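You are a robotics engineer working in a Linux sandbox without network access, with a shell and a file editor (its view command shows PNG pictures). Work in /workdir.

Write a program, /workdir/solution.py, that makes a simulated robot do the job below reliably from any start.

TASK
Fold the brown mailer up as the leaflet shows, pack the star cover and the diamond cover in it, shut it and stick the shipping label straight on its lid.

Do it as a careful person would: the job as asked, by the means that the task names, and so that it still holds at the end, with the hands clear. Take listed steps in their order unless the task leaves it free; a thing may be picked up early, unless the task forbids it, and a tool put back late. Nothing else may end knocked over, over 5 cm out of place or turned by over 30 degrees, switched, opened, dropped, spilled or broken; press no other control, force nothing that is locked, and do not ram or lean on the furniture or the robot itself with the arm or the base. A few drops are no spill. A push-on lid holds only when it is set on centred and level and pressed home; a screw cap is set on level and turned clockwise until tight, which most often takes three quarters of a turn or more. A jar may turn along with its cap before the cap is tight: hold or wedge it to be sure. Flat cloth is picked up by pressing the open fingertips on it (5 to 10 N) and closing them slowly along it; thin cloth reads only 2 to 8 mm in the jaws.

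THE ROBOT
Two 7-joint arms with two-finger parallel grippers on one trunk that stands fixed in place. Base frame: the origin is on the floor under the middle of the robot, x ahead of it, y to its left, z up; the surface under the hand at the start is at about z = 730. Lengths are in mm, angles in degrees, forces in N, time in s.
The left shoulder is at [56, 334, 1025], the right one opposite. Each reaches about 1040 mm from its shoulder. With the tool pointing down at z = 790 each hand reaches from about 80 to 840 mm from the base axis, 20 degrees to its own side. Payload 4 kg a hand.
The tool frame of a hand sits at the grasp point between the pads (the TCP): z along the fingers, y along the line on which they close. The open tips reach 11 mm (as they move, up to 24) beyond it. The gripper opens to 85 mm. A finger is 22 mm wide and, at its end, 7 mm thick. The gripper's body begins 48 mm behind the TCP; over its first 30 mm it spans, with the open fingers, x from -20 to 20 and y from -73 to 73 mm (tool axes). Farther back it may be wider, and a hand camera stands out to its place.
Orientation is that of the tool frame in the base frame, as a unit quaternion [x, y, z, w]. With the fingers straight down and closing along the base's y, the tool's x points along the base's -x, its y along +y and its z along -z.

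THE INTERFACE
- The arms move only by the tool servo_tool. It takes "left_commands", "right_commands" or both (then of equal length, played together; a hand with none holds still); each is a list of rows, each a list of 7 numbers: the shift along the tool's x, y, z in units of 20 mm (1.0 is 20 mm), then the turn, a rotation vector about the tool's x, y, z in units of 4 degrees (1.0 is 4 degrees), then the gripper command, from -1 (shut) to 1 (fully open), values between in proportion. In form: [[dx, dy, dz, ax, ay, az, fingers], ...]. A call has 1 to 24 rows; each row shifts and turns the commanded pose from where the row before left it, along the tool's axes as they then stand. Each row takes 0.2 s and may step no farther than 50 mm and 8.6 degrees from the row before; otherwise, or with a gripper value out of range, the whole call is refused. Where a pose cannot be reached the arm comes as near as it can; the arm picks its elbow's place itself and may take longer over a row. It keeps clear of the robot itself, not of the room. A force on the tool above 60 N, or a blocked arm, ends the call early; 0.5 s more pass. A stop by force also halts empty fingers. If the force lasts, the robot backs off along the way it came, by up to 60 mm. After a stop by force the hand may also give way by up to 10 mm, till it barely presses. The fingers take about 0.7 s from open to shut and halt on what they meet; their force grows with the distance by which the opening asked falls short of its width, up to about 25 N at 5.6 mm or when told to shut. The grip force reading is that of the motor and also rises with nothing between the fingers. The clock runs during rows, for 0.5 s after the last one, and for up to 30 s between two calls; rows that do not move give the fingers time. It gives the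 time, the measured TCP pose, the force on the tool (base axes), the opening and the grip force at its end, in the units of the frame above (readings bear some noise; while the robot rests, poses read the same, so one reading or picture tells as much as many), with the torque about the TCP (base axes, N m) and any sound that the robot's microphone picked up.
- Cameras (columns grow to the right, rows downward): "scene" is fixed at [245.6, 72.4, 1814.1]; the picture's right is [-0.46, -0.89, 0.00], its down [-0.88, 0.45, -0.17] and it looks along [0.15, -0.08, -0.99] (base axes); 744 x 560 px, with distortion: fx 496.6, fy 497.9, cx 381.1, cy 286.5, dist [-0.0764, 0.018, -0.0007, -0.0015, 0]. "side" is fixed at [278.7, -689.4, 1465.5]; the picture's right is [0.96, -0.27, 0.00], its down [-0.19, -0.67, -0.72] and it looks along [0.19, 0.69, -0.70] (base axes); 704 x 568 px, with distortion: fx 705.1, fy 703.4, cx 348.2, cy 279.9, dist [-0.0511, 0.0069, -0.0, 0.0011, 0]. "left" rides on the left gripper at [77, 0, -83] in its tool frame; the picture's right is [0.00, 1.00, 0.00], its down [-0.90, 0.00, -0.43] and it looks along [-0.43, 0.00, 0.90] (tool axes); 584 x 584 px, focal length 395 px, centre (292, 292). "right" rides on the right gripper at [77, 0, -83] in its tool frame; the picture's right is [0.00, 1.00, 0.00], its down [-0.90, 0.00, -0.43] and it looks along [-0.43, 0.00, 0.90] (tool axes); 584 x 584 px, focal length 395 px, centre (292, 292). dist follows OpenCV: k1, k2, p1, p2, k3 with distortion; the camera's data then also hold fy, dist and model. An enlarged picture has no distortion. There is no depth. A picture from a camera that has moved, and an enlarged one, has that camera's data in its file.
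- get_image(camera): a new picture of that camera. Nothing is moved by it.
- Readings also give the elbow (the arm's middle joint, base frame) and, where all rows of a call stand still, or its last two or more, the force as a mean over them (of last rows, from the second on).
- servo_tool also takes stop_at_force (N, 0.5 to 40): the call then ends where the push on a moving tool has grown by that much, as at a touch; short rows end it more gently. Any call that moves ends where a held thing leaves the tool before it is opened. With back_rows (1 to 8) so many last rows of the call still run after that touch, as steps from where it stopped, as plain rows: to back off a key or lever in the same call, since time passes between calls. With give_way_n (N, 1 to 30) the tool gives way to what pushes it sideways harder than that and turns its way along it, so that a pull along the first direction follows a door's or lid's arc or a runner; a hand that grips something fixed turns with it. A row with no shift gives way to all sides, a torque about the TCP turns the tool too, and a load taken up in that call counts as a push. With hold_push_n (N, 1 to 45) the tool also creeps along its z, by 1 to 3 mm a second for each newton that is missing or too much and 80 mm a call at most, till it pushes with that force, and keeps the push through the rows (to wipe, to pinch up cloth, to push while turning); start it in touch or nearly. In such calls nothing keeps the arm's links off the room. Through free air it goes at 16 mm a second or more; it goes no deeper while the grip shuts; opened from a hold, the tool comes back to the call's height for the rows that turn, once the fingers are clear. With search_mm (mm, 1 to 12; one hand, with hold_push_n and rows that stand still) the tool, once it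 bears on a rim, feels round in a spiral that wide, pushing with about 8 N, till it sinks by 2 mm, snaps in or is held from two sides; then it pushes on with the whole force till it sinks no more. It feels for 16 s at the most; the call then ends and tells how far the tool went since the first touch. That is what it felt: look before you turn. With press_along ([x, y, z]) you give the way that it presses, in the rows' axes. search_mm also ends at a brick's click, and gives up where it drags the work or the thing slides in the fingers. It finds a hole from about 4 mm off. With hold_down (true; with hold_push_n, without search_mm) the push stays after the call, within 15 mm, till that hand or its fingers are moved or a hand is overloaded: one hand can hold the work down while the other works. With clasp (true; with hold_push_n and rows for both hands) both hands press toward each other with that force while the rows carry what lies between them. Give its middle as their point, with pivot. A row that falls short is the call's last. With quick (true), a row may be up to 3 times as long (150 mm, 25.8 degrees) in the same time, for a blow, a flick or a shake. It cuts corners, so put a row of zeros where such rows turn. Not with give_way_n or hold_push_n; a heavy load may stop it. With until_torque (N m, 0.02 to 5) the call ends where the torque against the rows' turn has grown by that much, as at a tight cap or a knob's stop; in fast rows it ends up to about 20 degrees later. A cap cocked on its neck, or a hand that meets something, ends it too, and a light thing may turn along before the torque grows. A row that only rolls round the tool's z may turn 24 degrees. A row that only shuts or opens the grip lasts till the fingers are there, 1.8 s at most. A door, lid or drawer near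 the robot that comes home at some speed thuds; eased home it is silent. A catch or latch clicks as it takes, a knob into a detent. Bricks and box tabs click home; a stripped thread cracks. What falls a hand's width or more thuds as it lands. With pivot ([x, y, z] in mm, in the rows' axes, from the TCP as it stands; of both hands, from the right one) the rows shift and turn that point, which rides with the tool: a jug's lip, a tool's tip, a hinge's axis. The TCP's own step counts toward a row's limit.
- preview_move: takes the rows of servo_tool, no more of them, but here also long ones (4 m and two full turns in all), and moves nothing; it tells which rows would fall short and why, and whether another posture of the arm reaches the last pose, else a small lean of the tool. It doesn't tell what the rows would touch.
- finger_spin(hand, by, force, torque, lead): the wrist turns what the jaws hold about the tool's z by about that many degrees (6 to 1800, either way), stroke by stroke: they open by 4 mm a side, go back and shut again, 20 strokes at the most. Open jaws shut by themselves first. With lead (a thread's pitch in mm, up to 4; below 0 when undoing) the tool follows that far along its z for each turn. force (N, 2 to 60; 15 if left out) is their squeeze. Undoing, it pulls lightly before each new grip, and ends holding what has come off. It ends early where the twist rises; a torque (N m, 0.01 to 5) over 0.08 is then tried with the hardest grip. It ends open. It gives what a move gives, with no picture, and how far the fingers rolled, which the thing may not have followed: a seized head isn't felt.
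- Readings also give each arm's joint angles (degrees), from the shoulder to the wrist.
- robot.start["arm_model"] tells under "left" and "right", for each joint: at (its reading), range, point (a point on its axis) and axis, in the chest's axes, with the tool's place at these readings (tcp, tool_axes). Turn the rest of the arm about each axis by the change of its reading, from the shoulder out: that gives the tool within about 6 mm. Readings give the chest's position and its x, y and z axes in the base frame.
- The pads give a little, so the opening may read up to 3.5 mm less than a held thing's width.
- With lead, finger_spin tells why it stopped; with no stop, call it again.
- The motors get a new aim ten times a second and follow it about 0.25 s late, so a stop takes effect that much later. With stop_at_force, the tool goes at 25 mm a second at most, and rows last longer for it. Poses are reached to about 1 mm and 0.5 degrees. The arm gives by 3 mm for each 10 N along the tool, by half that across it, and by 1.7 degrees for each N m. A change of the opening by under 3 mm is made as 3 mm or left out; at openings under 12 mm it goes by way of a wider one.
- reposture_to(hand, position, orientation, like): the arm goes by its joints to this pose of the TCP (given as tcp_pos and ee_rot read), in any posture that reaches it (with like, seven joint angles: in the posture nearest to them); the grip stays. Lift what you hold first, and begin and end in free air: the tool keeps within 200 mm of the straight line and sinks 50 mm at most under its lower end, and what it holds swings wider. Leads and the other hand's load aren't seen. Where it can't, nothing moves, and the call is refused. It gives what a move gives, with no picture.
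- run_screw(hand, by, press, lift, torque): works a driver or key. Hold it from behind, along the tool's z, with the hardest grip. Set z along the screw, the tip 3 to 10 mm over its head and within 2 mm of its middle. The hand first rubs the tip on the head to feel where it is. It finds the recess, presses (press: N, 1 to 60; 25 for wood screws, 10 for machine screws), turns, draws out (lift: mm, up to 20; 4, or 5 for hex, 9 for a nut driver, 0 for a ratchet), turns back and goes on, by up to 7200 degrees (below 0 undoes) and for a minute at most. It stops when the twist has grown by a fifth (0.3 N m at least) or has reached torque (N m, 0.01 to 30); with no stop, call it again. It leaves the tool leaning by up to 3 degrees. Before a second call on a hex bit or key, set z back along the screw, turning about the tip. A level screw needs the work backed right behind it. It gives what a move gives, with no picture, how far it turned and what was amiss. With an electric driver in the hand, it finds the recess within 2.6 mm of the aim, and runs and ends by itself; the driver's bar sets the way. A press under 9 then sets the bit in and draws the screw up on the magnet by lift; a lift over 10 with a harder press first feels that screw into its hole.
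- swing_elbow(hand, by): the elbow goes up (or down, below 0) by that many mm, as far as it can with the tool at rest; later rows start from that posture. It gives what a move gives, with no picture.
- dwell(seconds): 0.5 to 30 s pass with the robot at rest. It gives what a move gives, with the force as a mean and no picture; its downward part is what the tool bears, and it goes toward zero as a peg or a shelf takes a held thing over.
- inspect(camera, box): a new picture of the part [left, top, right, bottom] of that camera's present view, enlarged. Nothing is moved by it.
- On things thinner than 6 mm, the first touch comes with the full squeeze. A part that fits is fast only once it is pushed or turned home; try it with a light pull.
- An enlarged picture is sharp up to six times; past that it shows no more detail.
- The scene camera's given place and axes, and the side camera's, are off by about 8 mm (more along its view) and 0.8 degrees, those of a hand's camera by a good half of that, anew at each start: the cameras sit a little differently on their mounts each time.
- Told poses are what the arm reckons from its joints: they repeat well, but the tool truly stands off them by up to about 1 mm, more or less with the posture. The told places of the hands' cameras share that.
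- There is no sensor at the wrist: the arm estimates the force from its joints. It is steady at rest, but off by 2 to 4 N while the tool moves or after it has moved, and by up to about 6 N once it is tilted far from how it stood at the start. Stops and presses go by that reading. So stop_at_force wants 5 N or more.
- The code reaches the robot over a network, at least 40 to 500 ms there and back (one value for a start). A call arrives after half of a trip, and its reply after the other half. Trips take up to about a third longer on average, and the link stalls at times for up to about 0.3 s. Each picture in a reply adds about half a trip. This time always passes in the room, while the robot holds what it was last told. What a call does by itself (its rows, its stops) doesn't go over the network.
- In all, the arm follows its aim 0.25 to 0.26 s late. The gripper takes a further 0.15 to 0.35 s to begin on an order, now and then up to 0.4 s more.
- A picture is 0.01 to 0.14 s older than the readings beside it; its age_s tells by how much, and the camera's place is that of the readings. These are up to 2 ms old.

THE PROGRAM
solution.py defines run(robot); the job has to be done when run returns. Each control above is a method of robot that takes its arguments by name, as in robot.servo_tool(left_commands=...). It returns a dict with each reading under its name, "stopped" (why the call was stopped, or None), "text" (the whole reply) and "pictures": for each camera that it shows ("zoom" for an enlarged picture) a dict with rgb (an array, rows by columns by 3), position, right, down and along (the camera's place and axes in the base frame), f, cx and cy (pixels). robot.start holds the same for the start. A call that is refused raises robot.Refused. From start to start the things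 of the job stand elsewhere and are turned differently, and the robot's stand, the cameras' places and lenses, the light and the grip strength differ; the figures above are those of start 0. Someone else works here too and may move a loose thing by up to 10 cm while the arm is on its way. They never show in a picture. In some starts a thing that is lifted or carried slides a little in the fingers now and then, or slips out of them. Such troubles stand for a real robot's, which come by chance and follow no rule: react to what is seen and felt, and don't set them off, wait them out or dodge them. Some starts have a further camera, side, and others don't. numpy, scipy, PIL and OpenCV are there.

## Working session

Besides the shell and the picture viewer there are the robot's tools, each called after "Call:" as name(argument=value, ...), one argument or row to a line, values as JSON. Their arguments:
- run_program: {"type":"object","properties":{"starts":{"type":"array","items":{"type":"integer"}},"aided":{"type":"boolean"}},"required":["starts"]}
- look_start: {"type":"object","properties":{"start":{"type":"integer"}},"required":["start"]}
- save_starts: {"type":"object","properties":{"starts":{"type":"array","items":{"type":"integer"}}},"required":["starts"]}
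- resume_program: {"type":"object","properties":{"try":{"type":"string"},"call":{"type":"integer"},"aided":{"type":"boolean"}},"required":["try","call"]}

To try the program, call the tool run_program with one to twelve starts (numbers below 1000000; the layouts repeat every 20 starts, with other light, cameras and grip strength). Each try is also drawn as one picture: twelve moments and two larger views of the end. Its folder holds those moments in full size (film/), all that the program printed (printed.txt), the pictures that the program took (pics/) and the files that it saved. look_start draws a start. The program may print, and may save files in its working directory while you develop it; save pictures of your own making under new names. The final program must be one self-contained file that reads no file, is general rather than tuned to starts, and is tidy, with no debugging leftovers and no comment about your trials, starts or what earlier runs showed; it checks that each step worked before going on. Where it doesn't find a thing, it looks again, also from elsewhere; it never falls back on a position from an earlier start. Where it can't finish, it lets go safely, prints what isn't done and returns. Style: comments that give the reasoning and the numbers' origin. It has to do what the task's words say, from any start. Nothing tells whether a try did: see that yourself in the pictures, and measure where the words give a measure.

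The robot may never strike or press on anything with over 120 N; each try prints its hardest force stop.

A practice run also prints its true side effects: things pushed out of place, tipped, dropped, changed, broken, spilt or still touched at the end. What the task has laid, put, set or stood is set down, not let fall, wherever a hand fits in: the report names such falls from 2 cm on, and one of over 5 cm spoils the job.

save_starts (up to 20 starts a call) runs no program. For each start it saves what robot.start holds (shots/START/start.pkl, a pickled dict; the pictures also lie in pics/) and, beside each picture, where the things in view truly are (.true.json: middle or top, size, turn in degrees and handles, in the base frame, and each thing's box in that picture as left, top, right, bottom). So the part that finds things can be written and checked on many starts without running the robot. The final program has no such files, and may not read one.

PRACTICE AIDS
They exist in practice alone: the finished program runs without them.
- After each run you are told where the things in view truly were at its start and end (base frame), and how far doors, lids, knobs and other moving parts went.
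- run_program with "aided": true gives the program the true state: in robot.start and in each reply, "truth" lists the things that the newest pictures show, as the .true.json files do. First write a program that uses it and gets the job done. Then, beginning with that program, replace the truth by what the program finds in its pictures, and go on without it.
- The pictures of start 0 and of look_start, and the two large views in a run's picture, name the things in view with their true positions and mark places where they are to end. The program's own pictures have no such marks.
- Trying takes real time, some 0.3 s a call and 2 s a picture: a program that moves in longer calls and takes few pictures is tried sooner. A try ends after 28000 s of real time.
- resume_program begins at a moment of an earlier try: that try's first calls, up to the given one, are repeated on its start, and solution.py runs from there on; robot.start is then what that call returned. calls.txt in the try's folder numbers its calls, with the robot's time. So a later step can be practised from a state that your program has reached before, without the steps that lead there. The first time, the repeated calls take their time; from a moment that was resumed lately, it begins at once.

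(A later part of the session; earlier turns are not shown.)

```bash
cd /workdir/dev && cat e1.py dbg.py run_dev.py go.sh gx.sh log.sh
```

```text
def board_place():
    c=true_place('shipping label'); return c.shifted(-335,-24)
def st1(H):
    for h in HANDS: H.reposture(h,Pose(np.array([480,-SIDE[h]*320,1030.]),DOWN,OPEN,FAST),[-41,37,-77,83,36,88,145])
    B=board_place()
    for i in range(6):
        M=true_place(); d=wrap(B.yaw-M.yaw); u,v,_=B.local(M.origin)
        if abs(d)<2 and abs(u)<12 and abs(v+33)<5: break
        if abs(d)>25:
            g=Place(B.point(6,75,0),M.yaw+np.clip(d,-65,65)).shifted(0,-45)
        else: g=B.shifted(0,-35)
        slide_blank(H,M,g); show('slid',()); print('  goal',g.origin,g.yaw)
    raise_front_wall(H,M)
    W=Place(B.point(-14,np.clip(480-B.origin[0],-60,50),0),B.yaw)
    H.move(right=[wall_pinch(W,'right',75)]+wall_swing(W,'right',75,137,3)); show('137')
def st2(H):
    raise_back_wall(H,true_place())
def st3(H):
    M=true_place()
    H.move(left=[moved(H.told['left'],60*UP,FAST)],right=[moved(H.told['right'],25*UP),floor_pin(M,'right',15),floor_pin(M,'right',15),floor_pin(M,'right',-10)]); fold_ear(H,M,'left',BACK); fold_ear(H,M,'left',FRONT)
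    H.move(right=[floor_pin(M,'right',15),floor_pin(M,'right',110,FAST)])
    H.move(left=[floor_pin(M,'left',110,FAST),floor_pin(M,'left',20,FAST),floor_pin(M,'left',-10)],right=[tips_at(M.point(185,0,120),leaning(M,'right',45,UP),SHUT)])
    show('swapped')
    M=true_place(); fold_ear(H,M,'right',BACK); fold_ear(H,M,'right',FRONT)
def st4(H):
    M=true_place(); H.move(left=[floor_pin(M,'left',15),floor_pin(M,'left',100,FAST)],right=[tips_at(M.point(250,0,130),leaning(M,'right',35,UP),SHUT)]); show('free',())
    M=true_place(); hold_ears(H,M,'left')
def st5(H):
    M=true_place(); hold=H.told['left']
    raise_side(H,M,'right',moved(hold,3*UP),hold)
def st6(H):
    M=true_place(); roll_side(H,M,'right')
def st7(H):
    H.grip('left',30); H.grip('right',SHUT); M=true_place()
    H.move(left=[moved(H.told['left'],100*UP,FAST),tips_at(M.point(-250,0,130),leaning(M,'left',35,UP),SHUT)])
    hold=H.told['right']; raise_side(H,M,'left',hold,hold); M=true_place(); roll_side(H,M,'left')
def st8(H):
    M=true_place()
    leave_side(H,M,'left'); fold_wing(H,M,'left',113)
    hold_side(H,M,'left'); leave_side(H,M,'right'); fold_wing(H,M,'right',90)
def st9(H):
    M=true_place(); crease_flap(H,M,'right',55); leave_side(H,M,'left')
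def st10(H):
    pack_cover(H,true_place('star cover'),true_place(),3); pack_cover(H,true_place('diamond cover'),true_place(),22)
def st11(H):
    M=true_place()
    close_lid(H,M.shifted(0,float(__import__('os').environ.get('DV',0))),'right',10)
    H.move(left=[backstop(M,'left',10,-10,90,25),tips_at(M.point(-190,0,150),leaning(M,'left',45,UP),OPEN)],right=[H.told['right'],moved(H.told['right'],M.axes@[200,0,60])])
    H.call('get_image',camera='left'); zoom('side',true_place().point(0,0,60),150); show('end')
    B=board_place(); H.move(right=[tips_at(B.point(335,10,150),B.tool((0,sin(35),-cos(35)),(0,-1,0)),OPEN)]); H.call('get_image',camera='right')
def Q(H): print('   q',I(H.reading['left_joint angles']),I(H.reading['right_joint angles']))
def LB(): t=TH['shipping label']; print('   label',t['centre'],t['yaw'],t.get('tilt'),t.get('foot_top_z'),t['nc'])
def st12(H):
    L=board_place().shifted(335,24,75)
    H.reposture('right',label_pinch(L,0,24,FAST,(0,0,140),70),[-55,78,-5,88,-47,92,75])
    H.move(right=[label_pinch(L,0,24,FAST,(0,0,100),50),label_pinch(L,0,24,25,(0,0,3),45),label_pinch(L,0,24,SLOW,(0,0,3))]); show('astride',R1); Q(H)
    H.move(right=[label_pinch(L,0,g,SLOW,(0,0,w)) for g,w in((18,2),(13,1),(0,1),(0,1),(0,1),(0,1))]); show('pinched',R1)
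    T=true_place().shifted(10,0,66)
    eye=tips_at(T.point(-80,0,40),T.tool((cos(20),0,-sin(20)),UP),OPEN)
    for w in(3,4,5,6,7,8,10): H.move(right=[label_pinch(L,w,SHUT,6,(0,0,w))]); show(f'lift {w}',R1)
    H.move(right=[label_pinch(L,a,SHUT,6,(0,v,w)) for a,v,w in((12,1,12),(15,2,22),(15,3,40))]+[label_pinch(L,15,SHUT,SLOW,(0,0,75)),label_pinch(T,15,SHUT,25,(0,0,85)),label_pinch(T,20,SHUT,SLOW,(0,14,65))]); H.move(left=[eye]); show('over'); Q(H)
    H.call('get_image',camera='left'); LB()
def st13(H):
    T=true_place().shifted(10,0,66)
    for a,w in((20,55),(20,46),(26,36),(31,29),(35,24)):
        H.move(right=[label_pinch(T,a,SHUT,CREEP,(0,82-np.sqrt(82**2-w*w),w))]); show(f'down {w}',R1)
        if w in(46,24): H.call('get_image',camera='left')
        LB()
    press=tips_at(T.point(-15,25,0),leaning(T,'left',20,UP),SHUT,SLOW)
    H.move(left=[moved(press,40*UP,FAST),moved(press,10*UP),moved(press,-4*UP,CREEP)]); show('pressed'); LB()
    H.call('get_image',camera='left')
def st14(H):
    T=true_place().shifted(10,0,66)
    H.move(right=[label_pinch(T,35,g,CREEP,(0,3.6+g/2*sin(35),24+g/2*cos(35))) for g in(7,14,14)]); show('opened'); LB()
    zoom('side',T.origin,90)
    for o in (15,35,70):
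        H.move(right=[moved(label_pinch(T,35,14,CREEP,(0,7.6,29.7)),o*T.way(0.3,-1,0))]); show(f'out {o}'); LB()
        zoom('side',T.origin,90)
    H.move(left=[moved(H.told['left'],30*UP),tips_at(T.point(-80,0,30),T.tool((cos(20),0,-sin(20)),UP),OPEN)]); H.call('get_image',camera='left'); LB()
STAGES=[st1,st2,st3,st4,st5,st6,st7,st8,st9,st10,st11,st12,st13,st14]


# ---- development only
np.set_printoptions(precision=1,suppress=True,linewidth=200)
import builtins, traceback, pickle
MOCK=globals().get('MOCK',False)
_log=None if MOCK else open('log.txt','w')
def print(*a):
    if MOCK: builtins.print(*a)
    else: _log.write(' '.join(str(x) for x in a)+'\n'); _log.flush()
TH={}; NC=[0]; _call=Hands.call; HH=[]
def _note(r):
    for t in r.get('truth',[]) or []: TH[t['name'].replace('brown mailer ','')]=dict(t,nc=NC[0])
def _c(s,control,**k):
    r=_call(s,control,**k); NC[0]+=1; _note(r)
    if r.get('stopped') and 'stop_at_force' not in k: print('  stopped:',r['stopped'][11:90])
    for l in r['text'].split('\n'):
        if control!='get_image' and control!='inspect' and l.strip() and not l.startswith(('time_s','left_','right_','chest','left joints','right joints','stopped')): print('  !',NC[0],l[:220])
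    return r
Hands.call=_c
_init=Hands.__init__
def _i(s,robot): _init(s,robot); _note(robot.start); HH[:]=[s]
Hands.__init__=_i
LASTA={}
def astr():
    m=TH.get('brown mailer')
    if not m: return ''
    A={''.join(w[0] for w in n.split()):round(t['now']) for n,t in sorted(TH.items()) if 'now' in t and t['nc']==NC[0]}
    M=Place(m['centre'],m['yaw'])
    for k,e,sg in (('bw','back',1),('fw','front',-1)):
        if k not in A and not m['tilt']:
            for sd in('left','right'):
                t=TH.get(f'{sd} {e} ear')
                if t and t['nc']==NC[0] and 'centre' in t:
                    p=M.local(t['centre']); A[k+'~']=round(np.degrees(np.arctan2(p[2],sg*p[1]-57.4)-np.arctan2(25*sin(t['now']),30.5)))
    A['M']=f"{[round(x) for x in m['centre']]}{m['yaw']:.0f}t{m['tilt']}".replace(' ','')+('?' if m['nc']!=NC[0] else '')
    out=[f'{k}={v}' for k,v in A.items() if (v!=LASTA.get(k) if k=='M' else abs(v-LASTA.get(k,0))>1)]
    LASTA.update({k:v for k,v in A.items() if f'{k}={v}' in out})
    return ' '.join(out)
def I(a): return ','.join(str(int(round(x))) for x in a)
def show(tag,hs=HANDS,snap=True):
    s=HH[0]
    print(f"[{NC[0]} {s.reading['time_s']:.0f}s]",tag,*[f"{h[0]}:d{I(s.measured(h)[0]-s.told[h].tcp)} F{I(s.force(h))} w{s.width(h):.1f}" for h in hs],astr(),s.robot.report() if MOCK else '')
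    if MOCK and snap: s.robot.snap(tag)
def true_place(name='brown mailer'):
    m=TH[name]; return Place([*m['centre'][:2],738.7],m['yaw'])
CAMS={}
def zoom(cam,p,half):
    if MOCK: return
    s=HH[0]
    if cam not in CAMS: CAMS[cam]=s.robot.start['pictures'][cam] if cam in s.robot.start.get('pictures',{}) else s.call('get_image',camera=cam)['pictures'][cam]
    c=CAMS[cam]; d=np.array(p)-c['position']; z=d@c['along']; u=c['cx']+c['f']*(d@c['right'])/z; v=c['cy']+c['f']*(d@c['down'])/z; k=c['f']*half/z
    H,W=c['rgb'].shape[:2]
    return s.call('inspect',camera=cam,box=[int(max(0,u-k*1.3)),int(max(0,v-k)),int(min(W,u+k*1.3)),int(min(H,v+k))])
R1=('right',); L1=('left',)

def run(robot):
    H=Hands(robot); NC[0]=CALL0
    for h,t in (TOLD or {}).items(): H.told[h]=Pose(np.array(t[0]),np.array(t[1]),t[2],t[3])
    try:
        for i in range(FIRST,min(LAST,len(STAGES))):
            STAGES[i](H); print(f'--- stage {i+1} ends at call {NC[0]}')
            open(f'stage{i+1}.txt','w').write(f'CALL0={NC[0]}\nTOLD='+repr({h:(t.tcp.tolist(),t.axes.tolist(),float(t.grip),float(t.step)) for h,t in H.told.items()})+'\n')
    except Trouble as e: print('TROUBLE',str(e)[:100]); show('error')
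    except Exception: print(traceback.format_exc()[-600:]); show('error')
#!/bin/bash
# go.sh first last [run number to resume]
cd /workdir/dev
( cat a_base.py c_steps.py dbg.py e1.py run_dev.py; echo "FIRST,LAST=$1,$2"; echo "CALL0=0; TOLD=None"; [ -n "$3" ] && cat ../runs/$3_*/stage$1.txt ) > ../solution.py
python3 -m py_compile ../solution.py; grep ^CALL0 ../solution.py | tail -1
#!/bin/bash
# gx.sh file call0 : one-off experiment
cd /workdir/dev
( cat a_base.py c_steps.py dbg.py e1.py $1 run_dev.py; echo "FIRST,LAST=0,9"; echo "CALL0=$2; TOLD=None" ) > ../solution.py
python3 -m py_compile ../solution.py
#!/bin/bash
rm -f /tmp/a.png; cd /workdir; for d in $(ls -d runs/*|tail -${1:-1}); do echo $d; cat $d/log.txt; done; date +%T
d=$(ls -d runs/*|tail -1); f=$(ls $d/pics/*.png 2>/dev/null | grep -v /000_); [ -n "$f" ] && python3 dev/mont.py ${2:-3} ${3:-400} $f
```

```bash
cd /workdir/dev && cat mock.py t.py v1.py mont.py
```

```text
"""Rough local stand-in for the robot and mailer (own model, for path checks only)."""
import numpy as np, mujoco, pickle, json, glob, cv2
from scipy.spatial.transform import Rotation as Rot
from scipy.spatial import ConvexHull
T=1.45
def mir(p): return [(-u,v) for u,v in p]
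def flp(p): return [(u,-v) for u,v in p]
def sym(p): return p+mir(p)[::-1]
EAR=[(100,60.4),(148,60.4),(152.3,64.8),(152.3,102.2),(128,116.1),(100,117.9)]
WING=[(92,122.4),(101,123.6),(109,127.3),(119.5,134.8),(132.3,149.1),(145.8,169.6),(145.8,205.4),(92,225.3)]
def band(u0,u1,h0,h1): return [(u0,-h0),(u1,-h1),(u1,h1),(u0,h0)]
PAN={'floor':(None,None,None,band(-103.3,103.3,57.4,57.4)),
 'front wall':('floor',(0,-57.4),(-1,0),sym([(100,-57.4),(100,-120.4)])),
 'back wall':('floor',(0,57.4),(1,0),sym([(100,57.4),(100,120.4)])),
 'lid':('back wall',(0,120.4),(1,0),sym([(92,120.4),(92,231.9)])),
 'tuck flap':('lid',(0,231.9),(1,0),sym([(87.5,231.9),(87.5,267.6),(86,274.5),(81.6,281.2),(73.4,286.4),(66.5,287.8)]))}
for n,s in(('right',1),('left',-1)):
    f=(lambda p:p) if s>0 else mir
    PAN[n+' front ear']=('front wall',(s*100,-90),(0,-s),f(flp(EAR)))
    PAN[n+' back ear']=('back wall',(s*100,90),(0,-s),f(EAR))
    PAN[n+' lid wing']=('lid',(s*92,175),(0,-s),f(WING))
    PAN[n+' outer wall']=('floor',(s*103.3,0),(0,-s),f(band(103.3,166.3,58.4,58.6)))
    PAN[n+' wall top']=(n+' outer wall',(s*166.3,0),(0,-s),f(band(166.3,173.1,54.6,54.3)))
    PAN[n+' inner wall']=(n+' wall top',(s*173.1,0),(0,-s),f(band(173.1,233.3,54.3,51.5)))
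LEN={'front wall':200,'back wall':200,'lid':184,'tuck flap':175,'ear':58,'wing':103,'outer wall':115,'top':185,'inner wall':185}
def S(a): return ' '.join(f'{x/1000:.6f}' for x in np.ravel(a))
def ext(p,x0,x1=None): return [(s*(x0 if x1 is None else x1[i]),y,z) for i,(y,z) in enumerate(p) for s in(1,-1)]
def cyl(r,z0,z1,n=12): return [(r*np.cos(a),r*np.sin(a),z) for a in np.arange(n)*2*np.pi/n for z in(z0,z1)]
def box(x0,x1,y0,y1,z0,z1): return [(x,y,z) for x in(x0,x1) for y in(y0,y1) for z in(z0,z1)]
class Arm:
    def __init__(s,m,chest):
        s.at=np.radians(m['at']); s.lo,s.hi=np.radians(m['range']).T; s.pt=np.array(m['point'])+chest; s.ax=np.array(m['axis']); s.ax/=np.linalg.norm(s.ax,axis=1)[:,None]
        s.tcp=np.array(m['tcp'])+chest; s.R0=Rot.from_matrix(np.array(m['tool_axes']).T).as_matrix(); s.q=s.at.copy()
        s.K=[np.array([[0,-a[2],a[1]],[a[2],0,-a[0]],[-a[1],a[0],0]]) for a in s.ax]
    def fk(s,q):
        R=np.eye(3); t=np.zeros(3); P=[]; A=[]
        for i in range(7):
            P.append(R@s.pt[i]+t); A.append(R@s.ax[i]); d=q[i]-s.at[i]
            Q=np.eye(3)+np.sin(d)*s.K[i]+(1-np.cos(d))*s.K[i]@s.K[i]; t=t+R@(s.pt[i]-Q@s.pt[i]); R=R@Q
        return R@s.tcp+t,R@s.R0,np.array(P),np.array(A)
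    def ik(s,p,R,q=None,it=25):
        q=(s.q if q is None else q).copy()
        for k in range(it):
            p0,R0,P,A=s.fk(q); e=np.r_[(p-p0)/300,Rot.from_matrix(R@R0.T).as_rotvec()]
            if np.abs(e).max()<3e-4: break
            J=np.vstack([np.cross(A,p0-P).T/300,A.T]); free=np.ones(7)
            for _ in range(3):
                Jf=J*free; dq=Jf.T@np.linalg.solve(Jf@Jf.T+2e-3*np.eye(6),e)
                bad=((q<=s.lo+1e-6)&(dq<0))|((q>=s.hi-1e-6)&(dq>0))
                if not bad.any(): break
                free[bad]=0
            q=np.clip(q+dq*min(1,.2/np.abs(dq).max()),s.lo,s.hi)
        return q,np.linalg.norm(e[:3])*300,np.degrees(np.linalg.norm(e[3:]))
def segdist(a,b,c,d):
    t=np.linspace(0,1,15)[:,None]; A=a+(b-a)*t; B=c+(d-c)*t
    return np.sqrt(((A[:,None]-B[None])**2).sum(2).min())
def layout(start):
    th={}
    for f in glob.glob(f'/workdir/shots/{start%20}/pics/*.true.json'):
        for t in json.load(open(f))['things']: th[t['name']]=t
    c=th['star cover']; A=Rot.from_euler('z',c['yaw'],degrees=True).as_matrix()
    return th,np.array([*c['centre'][:2],738.7])+A@[290,-30,0],c['yaw']
class Mock:
    class Refused(Exception): pass
    def __init__(s,start=3,mu_card=.4,mu_side=.4,mu_pad=.8,mu_board=.35,k=1.,keep=.6,seed=0,err=0.,verbose=True):
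        s.verbose=verbose; s.rng=np.random.default_rng(seed); s.keep=keep
        st=pickle.load(open(f'/workdir/shots/{start%20}/start.pkl','rb')); th,O,yaw=layout(start); s.O=O; s.yaw=yaw
        s.arm={h:Arm(st['arm_model'][h],np.array(st['chest position'])) for h in('left','right')}
        meshes=[]; s.verts={}
        def G(name,v,rgb,mu,pri,ct,ca,mass=None,extra=''):
            meshes.append(f'<mesh name="{name}" vertex="{S(v)}"/>')
            return f'<geom name="{name}" type="mesh" mesh="{name}" rgba="{rgb} 1" friction="{mu} 0.004 0.0001" priority="{pri}" contype="{ct}" conaffinity="{ca}" '+(f'mass="{mass}"' if mass else 'density="140"')+f' {extra}/>'
        def panel(n):
            par,pv,ax,poly=PAN[n]; x=''
            if par:
                L=[v for kk,v in LEN.items() if n.endswith(kk)][0]; kk=.42*L/200*k
                x+=f'<joint name="{n}" pos="{S([*pv,0])}" axis="{ax[0]} {ax[1]} 0" range="-60 175" stiffness="{kk*7}" damping="{kk*.03}" armature="3e-5" solreflimit=".004 1" solimplimit=".95 .99 .001"/>'
            polys=[poly]
            if n=='floor':
                polys=[band(-94.4,94.4,57.4,57.4)]
                for sg in(1,-1):
                    polys+=[band(sg*98.9,sg*103.3,57.4,57.4)]+[[(sg*94.4,a),(sg*98.9,a),(sg*98.9,b),(sg*94.4,b)] for a,b in((-57.4,-42),(-18,18),(42,57.4))]
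            for i,p in enumerate(polys): x+=G(n+('' if i==0 else f'#{i}'),[(u,v,w) for u,v in p for w in(-T,T)],'.72 .53 .3',mu_card,0,1,15)
            if n.endswith('inner wall'):
                sg=np.sign(pv[0])
                for v in(-30,30): x+=f'<body pos="{S([sg*235.2,v,0])}"><joint type="slide" axis="{sg} 0 0" range="-.003 0" stiffness="500" damping="3" armature=".01"/><geom name="{n} tab#{v}" type="capsule" fromto="0 -.008 0 0 .008 0" size=".0008" mass=".0002" friction=".2" priority="1" contype="1" conaffinity="1"/></body>'
            for c in PAN:
                if PAN[c][0]==n: x+=f'<body name="{c}">{panel(c)}</body>'
            return x
        def hand(h,ct,ca):
            c=h[0].upper()+'.'; g=lambda n,v,rgb='.25 .25 .25',mu=mu_side,mass=.01,extra='':G(c+n,v,rgb,mu,2,ct,ca,mass,extra)
            x='<freejoint/><inertial pos="0 0 0" mass="2" diaginertia=".02 .02 .02"/>'
            x+=g('palm',ext([(22,-49),(43,-85),(37,-108),(-37,-108),(-43,-85),(-22,-49)],13))+g('base',cyl(38,-165,-104))+g('wrist',cyl(42,-340,-165),'.9 .9 .9')
            x+=g('block',box(-56,-32,-16,16,-125,-86))+g('cam',np.array(box(-14,14,-14,14,-28,0))@Rot.from_euler('y',-25.5,degrees=True).as_matrix().T+[77,0,-85])+g('vision',box(36,72,-46,46,-172,-148),'.9 .9 .9')
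            for sg in(1,-1):
                t='+' if sg>0 else '-'; M=lambda v:np.array(v)*[1,sg,1]
                x+=f'<body name="{c}link{t}" pos="{S([0,sg*13.2,-77.5])}" gravcomp="1"><joint name="{c}a{t}" axis="{-sg} 0 0" armature=".004" damping=".5" range="-5.5 40.3" solreflimit=".004 1" solimplimit=".99 .999 .001"/>'+g('link'+t,ext([(-6,-5),(6,-5),(6,62),(-6,62)],0,[19.5,19.5,14,14]))
                x+=f'<body pos="0 0 .0575" gravcomp="1"><joint name="{c}b{t}" axis="{-sg} 0 0" armature=".002"/>'
                x+=g('pad'+t,M(box(-10,10,-7.7,-6,7,42.5)+box(-9,9,-7,-6,44,44.5)),'.1 .1 .1',mu_pad,extra='condim="4"')+g('finger'+t,M(box(-11,11,-6.2,-.7,7,44.5)),'.55 .55 .55')
                x+=g('follower'+t,M(ext([(-6,0),(-1,38),(4.5,38),(5.5,33),(24,-5),(18,-12.5),(-4,-5)],0,[13,7,7,7,13,13,13])))+'</body></body>'
                x+=f'<body name="{c}coupler{t}" pos="0 {sg*.06} -.08" euler="1 0 0" gravcomp="1">'+g('coupler'+t,box(-16,16,-6,6,-5,54))+'</body>'
            return f'<body name="{h}" gravcomp="1" pos="{S(st[h+"_tcp_pos"])}" quat="{" ".join(map(str,np.roll(st[h+"_ee_rot"],1)))}">{x}</body>'
        W=lambda n,v,rgb:G(n,v,rgb,mu_board,1,8,7)
        m=th['brown mailer']
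        world=f'<body pos="{S(O)}" euler="0 0 {yaw}">'+W('board',box(-450,450,-140,310,-8.7,0),'.93 .93 .9')+W('table',box(-800,800,-150,620,-40,-8.7),'.9 .85 .6')+W('feeder',box(275,395,2,120,0,74),'.2 .22 .25')+G('label',box(285,385,-22,70,74.5,75),'1 1 1',1,1,0,0)+W('leaflet',[(u,v,w) for u in(-225,225) for v,w in((350,-9),(490,262),(560,-9))],'.8 .85 .9')+'</body>'
        world+=W('plate',box(-150,160,-465,465,720,740),'.2 .2 .2')+W('mast',np.array(cyl(25,740,1700))+[-10,0,0],'.2 .2 .2')
        world+=f'<body name="floor" pos="{S([*m["centre"][:2],738.7+T])}" euler="0 0 {m["yaw"]}"><freejoint/>{panel("floor")}</body>'
        for n in('star cover','diamond cover'):
            world+=f'<body name="{n}" pos="{S([*th[n]["centre"][:2],748.3])}" euler="0 0 {th[n]["yaw"]}"><freejoint/>'+G(n,box(-27,27,-80,80,-9.5,9.5),'.3 .4 .7',.6,0,1,15,.06)+'</body>'
        world+=hand('left',2,13)+hand('right',4,11)
        eq=''.join(f'<joint joint1="{c}.b{t}" joint2="{c}.a{t}" polycoef="0 -1 0 0 0" solref=".004 1" solimp=".99 .999 .001"/>' for c in'LR' for t in'+-')+''.join(f'<joint joint1="{c}.a+" joint2="{c}.a-" solref=".004 1" solimp=".99 .999 .001"/>' for c in'LR')
        s.m=mujoco.MjModel.from_xml_string(f'<mujoco><option timestep=".002" integrator="implicitfast" cone="elliptic" impratio="10" noslip_iterations="3"/><default><geom solref=".004 1" solimp=".95 .99 .001"/></default><asset>{"".join(meshes)}</asset><worldbody>{world}</worldbody><equality>{eq}</equality><actuator><position joint="L.a+" kp="60" forcerange="-2.9 2.9"/><position joint="R.a+" kp="60" forcerange="-2.9 2.9"/></actuator></mujoco>')
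        s.d=mujoco.MjData(s.m); s.names=[n for n in PAN if n!='floor']; s.qa=np.array([s.m.joint(n).qposadr[0] for n in s.names])
        s.cmd={h:(np.array(st[h+'_tcp_pos']),Rot.from_quat(st[h+'_ee_rot']).as_matrix()) for h in s.arm}; s.aim={h:[s.cmd[h][0].copy(),np.roll(st[h+'_ee_rot'],1)] for h in s.arm}
        s.bias={h:s.rng.normal(0,err,3) for h in s.arm}
        s.g={h:85. for h in s.arm}; s.ga=dict(s.g); s.bid={h:s.m.body(h).id for h in s.arm}
        for c in'LR':
            for t in'+-': s.d.joint(f'{c}.a{t}').qpos=np.arcsin(37/57.5); s.d.joint(f'{c}.b{t}').qpos=-np.arcsin(37/57.5)
        s.gn=[s.m.geom(i).name.split('#')[0] for i in range(s.m.ngeom)]
        s.r=np.zeros(len(s.qa)); s.p=s.r.copy(); s.latched=set(); s.sound=''
        s.touch={}; s.warn={}; s.frames=[]; s.hull={}; s.qlog=[]; s.film=None
        mujoco.mj_forward(s.m,s.d); s.run(.2); s.start=dict(st); s.start.update(s.reply())
    def pose(s,h): b=s.bid[h]; return s.d.xpos[b]*1000-s.bias[h],s.d.xmat[b].reshape(3,3).copy()
    def width(s,h): return 2*(5.5+57.5*np.sin(s.d.joint(h[0].upper()+'.a+').qpos[0]))
    def force(s,h):
        p,R=s.pose(h); return -R@(np.array([2.2,2.2,2.3])*(R.T@(s.aim[h][0]-p)))
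    def run(s,t,goal=None):
        n=int(round(t/.01)); c0=dict(s.cmd); d=s.d; m=s.m; e=np.zeros(3); Q={}
        for h in s.arm:
            q0=np.roll(Rot.from_matrix(c0[h][1]).as_quat(),1); q1=np.roll(Rot.from_matrix((goal or c0).get(h,c0[h])[1]).as_quat(),1)
            q0*=np.sign(q0@s.aim[h][1]); q1*=np.sign(q1@q0); Q[h]=(q0,q1,(goal or c0).get(h,c0[h])[0])
            c=h[0].upper(); a=d.joint(c+'.a+').qpos[0]; F=np.array([13.2+57.5*np.sin(a)+18,-77.5+57.5*np.cos(a)-6.5]); dr=(np.arcsin(37/57.5)-a)
            Dp=np.array([30.6+31.5*np.cos(dr)+3.76*np.sin(dr),-83.5+31.5*np.sin(dr)-3.76*np.cos(dr)])+[1.5,-2]; an=np.arctan2(*(F-Dp))
            for sg,tt in((1,'+'),(-1,'-')):
                b=m.body(f'{c}.coupler{tt}'); b.pos[:]=[0,sg*Dp[0]/1000,Dp[1]/1000]; b.quat[:]=[np.cos(an/2),-sg*np.sin(an/2),0,0]; b.sameframe[:]=0
        for i in range(n):
            f=(i+1)/n
            for h in s.arm:
                q0,q1,p1=Q[h]; A=s.aim[h]; A[0]+=(c0[h][0]+(p1-c0[h][0])*f-A[0])*.1; A[1]=A[1]+(q0+(q1-q0)*f-A[1])*.1; A[1]/=np.sqrt(A[1]@A[1])
                b=s.bid[h]; v=m.body_dofadr[b]; mujoco.mju_subQuat(e,A[1],d.xquat[b])
                d.qfrc_applied[v:v+3]=-s.force(h); d.qfrc_applied[v+3:v+6]=34*e; m.dof_damping[v:v+3]=130; m.dof_damping[v+3:v+6]=1.6
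                s.ga[h]+=np.clip(s.g[h]-s.ga[h],-1.2,1.2); j=d.joint(h[0].upper()+'.a+'); w=2*(5.5+57.5*np.sin(j.qpos[0]))
                d.ctrl[int(h=='right')]=np.arcsin((s.ga[h]/2-5.5)/57.5)
            mujoco.mj_step(m,d,5)
            q=d.qpos[s.qa]; r=s.r; s.p=np.clip(s.p,q-.009,q+.009); Y=np.radians(15)
            sg=np.sign(q); q=q*sg; r=np.clip(r*sg,np.maximum(s.keep*(q-Y),0),q); r+=np.where(q-r>Y,np.maximum(s.keep*q-r,0)*.01/6,0); s.r=r*sg; m.qpos_spring[s.qa]=(s.r+6*s.p)/7
            if i%5==4:
                ff=np.zeros(6); acc={}
                for kk,(g1,g2) in enumerate(d.contact.geom):
                    a,b=s.gn[g1],s.gn[g2]
                    if a[1]=='.' or b[1]=='.':
                        mujoco.mj_contactForce(m,d,kk,ff); key=(a,b) if a[1]=='.' else (b,a); key=(key[0][:5].replace('.','')+key[0][-1]*(key[0][-1] in '+-'),key[1]); acc[key]=acc.get(key,0)+ff[0]
                for key,v in acc.items(): s.touch[key]=max(s.touch.get(key,0),v)
        for sd in('left','right'):
            a,b,c=[np.degrees(d.joint(f'{sd} {n}').qpos[0]) for n in('outer wall','wall top','inner wall')]
            if sd not in s.latched and a>87 and b>78 and b+c>177: s.latched.add(sd); s.sound='heard: click, click'
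            if sd in s.latched:
                for n in('outer wall','wall top','inner wall'): m.joint(f'{sd} {n}').range[:]=np.radians([89.5,90.5])
                for n in('front wall','back wall'): m.joint(n).range[0]=np.radians(88.5)
        if goal: s.cmd.update(goal)
        if s.film is not None: s.film.append((s.d.geom_xpos.copy(),s.d.geom_xmat.copy(),f'{s.d.time:.1f}'))
    def kin(s,goal):
        for h,(p,R) in goal.items():
            a=s.arm[h]; a.q,ep,er=a.ik(p,R)
            if ep>2 or er>1: s.warn[h+' SHORT']=f'{ep:.0f}mm {er:.0f}deg q={np.degrees(a.q).round()}'
        P={h:s.arm[h].fk(s.arm[h].q)[2] for h in s.arm}; L,R=P['left'],P['right']
        s.qlog.append((s.d.time,np.degrees(s.arm['left'].q),np.degrees(s.arm['right'].q)))
        dd=min(segdist(L[i],L[j],R[k],R[l]) for i,j in((3,5),(5,6)) for k,l in((3,5),(5,6)))
        if dd<115: s.warn['ARMS CLOSE']=min(round(dd),s.warn.get('ARMS CLOSE',999))
        for h in P:
            z=min(P[h][3][2],P[h][5][2])
            if z<800: s.warn[h+' LOW']=round(z)
        if np.linalg.norm(s.cmd['left'][0]-s.cmd['right'][0])<300:
            ids=[[i for i,n in enumerate(s.gn) if n[:2]==c and n[2:6] in('base','bloc','cam','visi','coup','foll','wris')] for c in('L.','R.')]
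            dd,i,j=min((mujoco.mj_geomDistance(s.m,s.d,i,j,.03,None),i,j) for i in ids[0] for j in ids[1])
            if dd<.02 and dd*1000<s.warn.get('HANDS CLOSE',(99,))[0]: s.warn['HANDS CLOSE']=(round(dd*1000),s.gn[i],s.gn[j])
    def truth(s):
        out=[]
        for n,b in(('brown mailer','floor'),('star cover',)*2,('diamond cover',)*2):
            B=s.d.body(b); R=B.xmat.reshape(3,3)
            out.append(dict(name=n,centre=(B.xpos*1000).round(1).tolist(),yaw=round(float(np.degrees(np.arctan2(R[1,0],R[0,0]))),1),tilt=round(float(np.degrees(np.arccos(min(1,R[2,2])))))))
        out+=[dict(name='brown mailer '+n,now=round(float(np.degrees(q)),1)) for n,q in zip(s.names,s.d.qpos[s.qa])]
        A=Rot.from_euler('z',s.yaw,degrees=True).as_matrix()
        return out+[dict(name='white work board',centre=(s.O+A@[0,85,-4.5]).tolist(),yaw=s.yaw),dict(name='shipping label',centre=(s.O+A@[335,24,75]).tolist(),yaw=s.yaw)]
    def reply(s,stopped=None):
        r=dict(stopped=stopped,text=s.sound,time_s=s.d.time,truth=s.truth()); s.sound=''
        for h in s.arm:
            p,R=s.pose(h); r.update({h+'_tcp_pos':p.round(1).tolist(),h+'_ee_rot':Rot.from_matrix(R).as_quat().tolist(),h+'_contact_force':s.force(h).round(1).tolist(),h+'_gripper_width':round(max(0,s.width(h)),1),h+'_joint angles':np.degrees(s.arm[h].q).round(1).tolist()})
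        return r
    def servo_tool(s,left_commands=None,right_commands=None,stop_at_force=None):
        rows={h:r for h,r in(('left',left_commands),('right',right_commands)) if r}; n=len(next(iter(rows.values()))); assert n<=24; F0={h:s.force(h) for h in rows}
        for i in range(n):
            goal={}
            for h in rows:
                r=np.array(rows[h][i],float); assert np.linalg.norm(r[:3])<=2.5 and (np.linalg.norm(r[3:6])<=2.15 or (abs(r[5])<=6 and not r[:5].any())) and abs(r[6])<=1,r
                p,R=s.cmd[h]; goal[h]=(p+R@r[:3]*20,R@Rot.from_rotvec(np.radians(r[3:6]*4)).as_matrix()); s.g[h]=(r[6]+1)*42.5-(3 if r[6]==-1 else 0)
            s.kin(goal); s.run(.2,goal)
            for h in rows:
                F=s.force(h)
                if np.linalg.norm(F)>110 or (stop_at_force and np.linalg.norm(F-F0[h])>stop_at_force+3):
                    s.cmd[h]=s.pose(h); s.run(.5); return s.reply(f'stopped in row {i+1} ({h} hand): the force on the tool '+('changed by as much as was asked' if stop_at_force else 'passed its limit'))
        s.run(.5); return s.reply()
    def reposture_to(s,hand,position,orientation,like=None):
        a=s.arm[hand]; R=Rot.from_quat(orientation).as_matrix(); a.q,_,_=a.ik(np.array(position),R,np.radians(like) if like is not None else None,200); g={hand:(np.array(position,float),R)}
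        s.kin(g); s.run(3,g); s.run(.5); return s.reply()
    def dwell(s,seconds): s.run(seconds); return s.reply()
    def get_image(s,camera): return dict(text='',truth=s.truth(),pictures={})
    def inspect(s,camera,box): return dict(text='',truth=s.truth(),pictures={})
    def report(s):
        t=' '.join(f'{a}/{"".join(w[0] for w in b.split()) if b in PAN and " " in b else b}:{v:.0f}' for (a,b),v in sorted(s.touch.items()) if v>.3 and not (a[1:4]=='pad' and v>20) and not (b=='floor' and a[1:4]=='fin')); w=s.warn; s.touch={}; s.warn={}
        return (f'\n      touch {t}' if t and s.verbose else '')+(f'\n      WARN {w}' if w else '')
    def snap(s,tag=''): s.frames.append((s.d.geom_xpos.copy(),s.d.geom_xmat.copy(),tag))
    def draw(s,fr,az=30,el=30,half=200,at=(0,20,70),size=440):
        X,Rm,tag=fr; A=Rot.from_euler('z',s.yaw+az,degrees=True).as_matrix(); c=s.O+Rot.from_euler('z',s.yaw,degrees=True).apply(at); e=np.radians(el)
        V=np.array([A[:,0],-(A[:,1]*np.sin(e)+A[:,2]*np.cos(e)),A[:,1]*np.cos(e)-A[:,2]*np.sin(e)]); k=size/2/half
        im=np.full((size,size,3),235,np.uint8); Z=np.full((size,size),1e9); ID=np.zeros((size,size),int); yy,xx=np.mgrid[:size,:size]
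        for g in range(s.m.ngeom):
            if s.m.geom_type[g]!=7 or s.gn[g]=='mast': continue
            if g not in s.hull:
                i=s.m.geom_dataid[g]; v=s.m.mesh_vert[s.m.mesh_vertadr[i]:][:s.m.mesh_vertnum[i]].astype(float); H=ConvexHull(v); s.hull[g]=(v,H.simplices,H.equations[:,:3])
            v,F,N=s.hull[g]; R=Rm[g].reshape(3,3); P=((v@R.T+X[g])*1000-c)@V.T*k+[size/2,size/2,0]; N=N@R.T@V.T
            for f,n in zip(F,N):
                if n[2]>-1e-3: continue
                t=P[f]; x0,y0=np.clip(np.floor(t[:,:2].min(0)),0,size).astype(int); x1,y1=np.clip(np.ceil(t[:,:2].max(0))+1,0,size).astype(int)
                if x1<=x0 or y1<=y0: continue
                mk=np.zeros((y1-y0,x1-x0),np.uint8); cv2.fillConvexPoly(mk,((t[:,:2]-[x0,y0])*16).round().astype(np.int32),1,8,4); sl=np.s_[y0:y1,x0:x1]
                z=np.clip(t[0,2]-(n[0]*(xx[sl]-t[0,0])+n[1]*(yy[sl]-t[0,1]))/n[2],t[:,2].min(),t[:,2].max()); ok=(mk>0)&(z<Z[sl])
                Z[sl][ok]=z[ok]; ID[sl][ok]=g+1; im[sl][ok]=np.clip(s.m.geom_rgba[g,2::-1]*255*(.7+.35*(n@[-.4,-.65,-.65])),0,255)
        ed=(ID!=np.roll(ID,1,0))|(ID!=np.roll(ID,1,1)); im[ed]=im[ed]//2
        cv2.putText(im,tag,(3,14),0,.5,(0,0,255),1); return im
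    def sheet(s,frames=None,cols=4,path='/tmp/a.png',**k):
        ims=[s.draw(f,**k) for f in (frames or s.frames)]; ims+=[ims[0]*0]*(-len(ims)%cols if len(ims)>cols else 0)
        cv2.imwrite(path,np.vstack([np.hstack(ims[i:i+cols]) for i in range(0,len(ims),cols)]))
    def save(s): return dict(x=(s.r,s.p,s.latched),q=s.d.qpos.copy(),r=s.m.qpos_spring.copy(),t=s.d.time,cmd=s.cmd,aim=s.aim,g=s.g,ga=s.ga,aq={h:a.q for h,a in s.arm.items()})
    def load(s,z):
        s.d.qpos[:]=z['q']; s.d.qvel[:]=0; s.r,s.p,s.latched=z['x']; s.m.qpos_spring[:]=z['r']; s.d.time=z['t']; s.cmd,s.aim,s.g,s.ga=z['cmd'],z['aim'],z['g'],z['ga']
        for h in s.arm: s.arm[h].q=z['aq'][h]
        mujoco.mj_forward(s.m,s.d); s.run(.1); s.start.update(s.reply())
if __name__=='__main__':
    import time; r=Mock(3); t=time.time(); r.servo_tool(right_commands=[[0,0,1,0,0,0,-1]]*8); print(time.time()-t,r.d.time,r.reply()['right_tcp_pos'],r.width('right'),r.report()); r.snap('a'); r.sheet(half=450,size=700)
import sys,pickle,os
sys.path.insert(0,'/workdir/dev'); from mock import *
# usage: t.py start first last [sheet kwargs] [mock kwargs]
st,a,b=map(int,sys.argv[1:4]); kw=eval(f'dict({sys.argv[4]})') if len(sys.argv)>4 else {}; mk=eval(f'dict({sys.argv[5]})') if len(sys.argv)>5 else {}
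G={'MOCK':True}; exec(compile(''.join(open('/workdir/dev/'+f).read() for f in('a_base.py','c_steps.py','dbg.py','e1.py')),'all','exec'),G)
r=Mock(st,**mk); told=None
if a>0: z,told=pickle.load(open(f'/tmp/m{st}_{a}.pkl','rb')); r.load(z)
H=G['Hands'](r)
if told: H.told={h:G['Pose'](*t) for h,t in told.items()}
try:
    for i in range(a,b):
        G['STAGES'][i](H); pickle.dump((r.save(),{h:tuple(t) for h,t in H.told.items()}),open(f'/tmp/m{st}_{i+1}.pkl','wb'))
except G['Trouble'] as e: print('TROUBLE',e); G['show']('trouble')
if kw:
    sel=kw.pop('sel',None); r.sheet([r.frames[i] for i in sel] if sel else None,**kw)
import pickle,time; from mock import layout
exec(''.join(open(f).read() for f in('a_base.py','b_model.py','b_vision.py')))
np.set_printoptions(precision=1,suppress=True,linewidth=200)
class R:
    def __init__(s,st): s.start=st
    def get_image(s,camera): return dict(s.start,text='')
for s in range(40):
    st=pickle.load(open(f'../shots/{s}/start.pkl','rb')); th,O,yaw=layout(s); B=Place(O,yaw).shifted(0,85); m=th['brown mailer']; M=Place([*m['centre'][:2],738.7],m['yaw'])
    t=time.time(); E=Eyes(Hands(R(st))); v=E.look('scene'); grid=plan_grid([540,0,BOARD_TOP],420,700); BS=cuboid(BOARD_U,BOARD_V,-9,0)
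    f=dict.fromkeys(PANELS,0.)
    b,sb=search(v,v.board(),lambda p:[p.put(BS)],grid,np.arange(-120,-59,3),5); b2=fit_flat(BS,b,[(v,v.board())])
    p,sp=search(v,v.card(),lambda p:mailer_solids(p,f),plan_grid(b.origin,260,460),np.arange(0,360,5),3)
    t1=time.time()-t; vs=[v,E.look('left'),E.look('right')]
    F=fit_outline(lambda x:mailer_solids(Place([*x[:2],BOARD_TOP],x[2]),f),[*p.origin[:2],p.yaw],[20,20,10],[(v,v.card())])
    P=Place([*F.values[:2],BOARD_TOP],F.values[2])
    G=fit_outline(lambda x:mailer_solids(Place([*x[:2],BOARD_TOP],x[2]),f),F.values,[30,30,10],[(w,w.card()) for w in vs],True,(20,16,12,9,6,4,3,2,1.5,1.5))
    print(s,f'{sb:.2f} {sp:.2f}',B.local(b.origin)[:2],(b2.local(P.origin)-B.local(M.origin))[:2] if b2 else None,f'{wrap(P.yaw-(b2 or b).yaw-M.yaw+B.yaw):.1f} ag {F.agreement:.2f} cal',G.values[:2]-M.origin[:2],f'{G.agreement:.2f} {t1:.1f}s {time.time()-t:.1f}s')
import sys,glob
from PIL import Image,ImageDraw
# usage: mont.py cols width files...
cols=int(sys.argv[1]); W=int(sys.argv[2]); fs=sys.argv[3:]
ims=[Image.open(f).convert('RGB') for f in fs]
ims=[i.resize((W,int(i.height*W/i.width)),Image.LANCZOS) for i in ims]
H=max(i.height for i in ims)
M=Image.new('RGB',(W*min(cols,len(ims)),H*((len(ims)+cols-1)//cols)))
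for k,i in enumerate(ims):
    ImageDraw.Draw(i).text((4,4),'/'.join(fs[k].split('/')[-3::2]),fill=(255,0,0)); M.paste(i,((k%cols)*W,(k//cols)*H))
M.save('/tmp/a.png')
```

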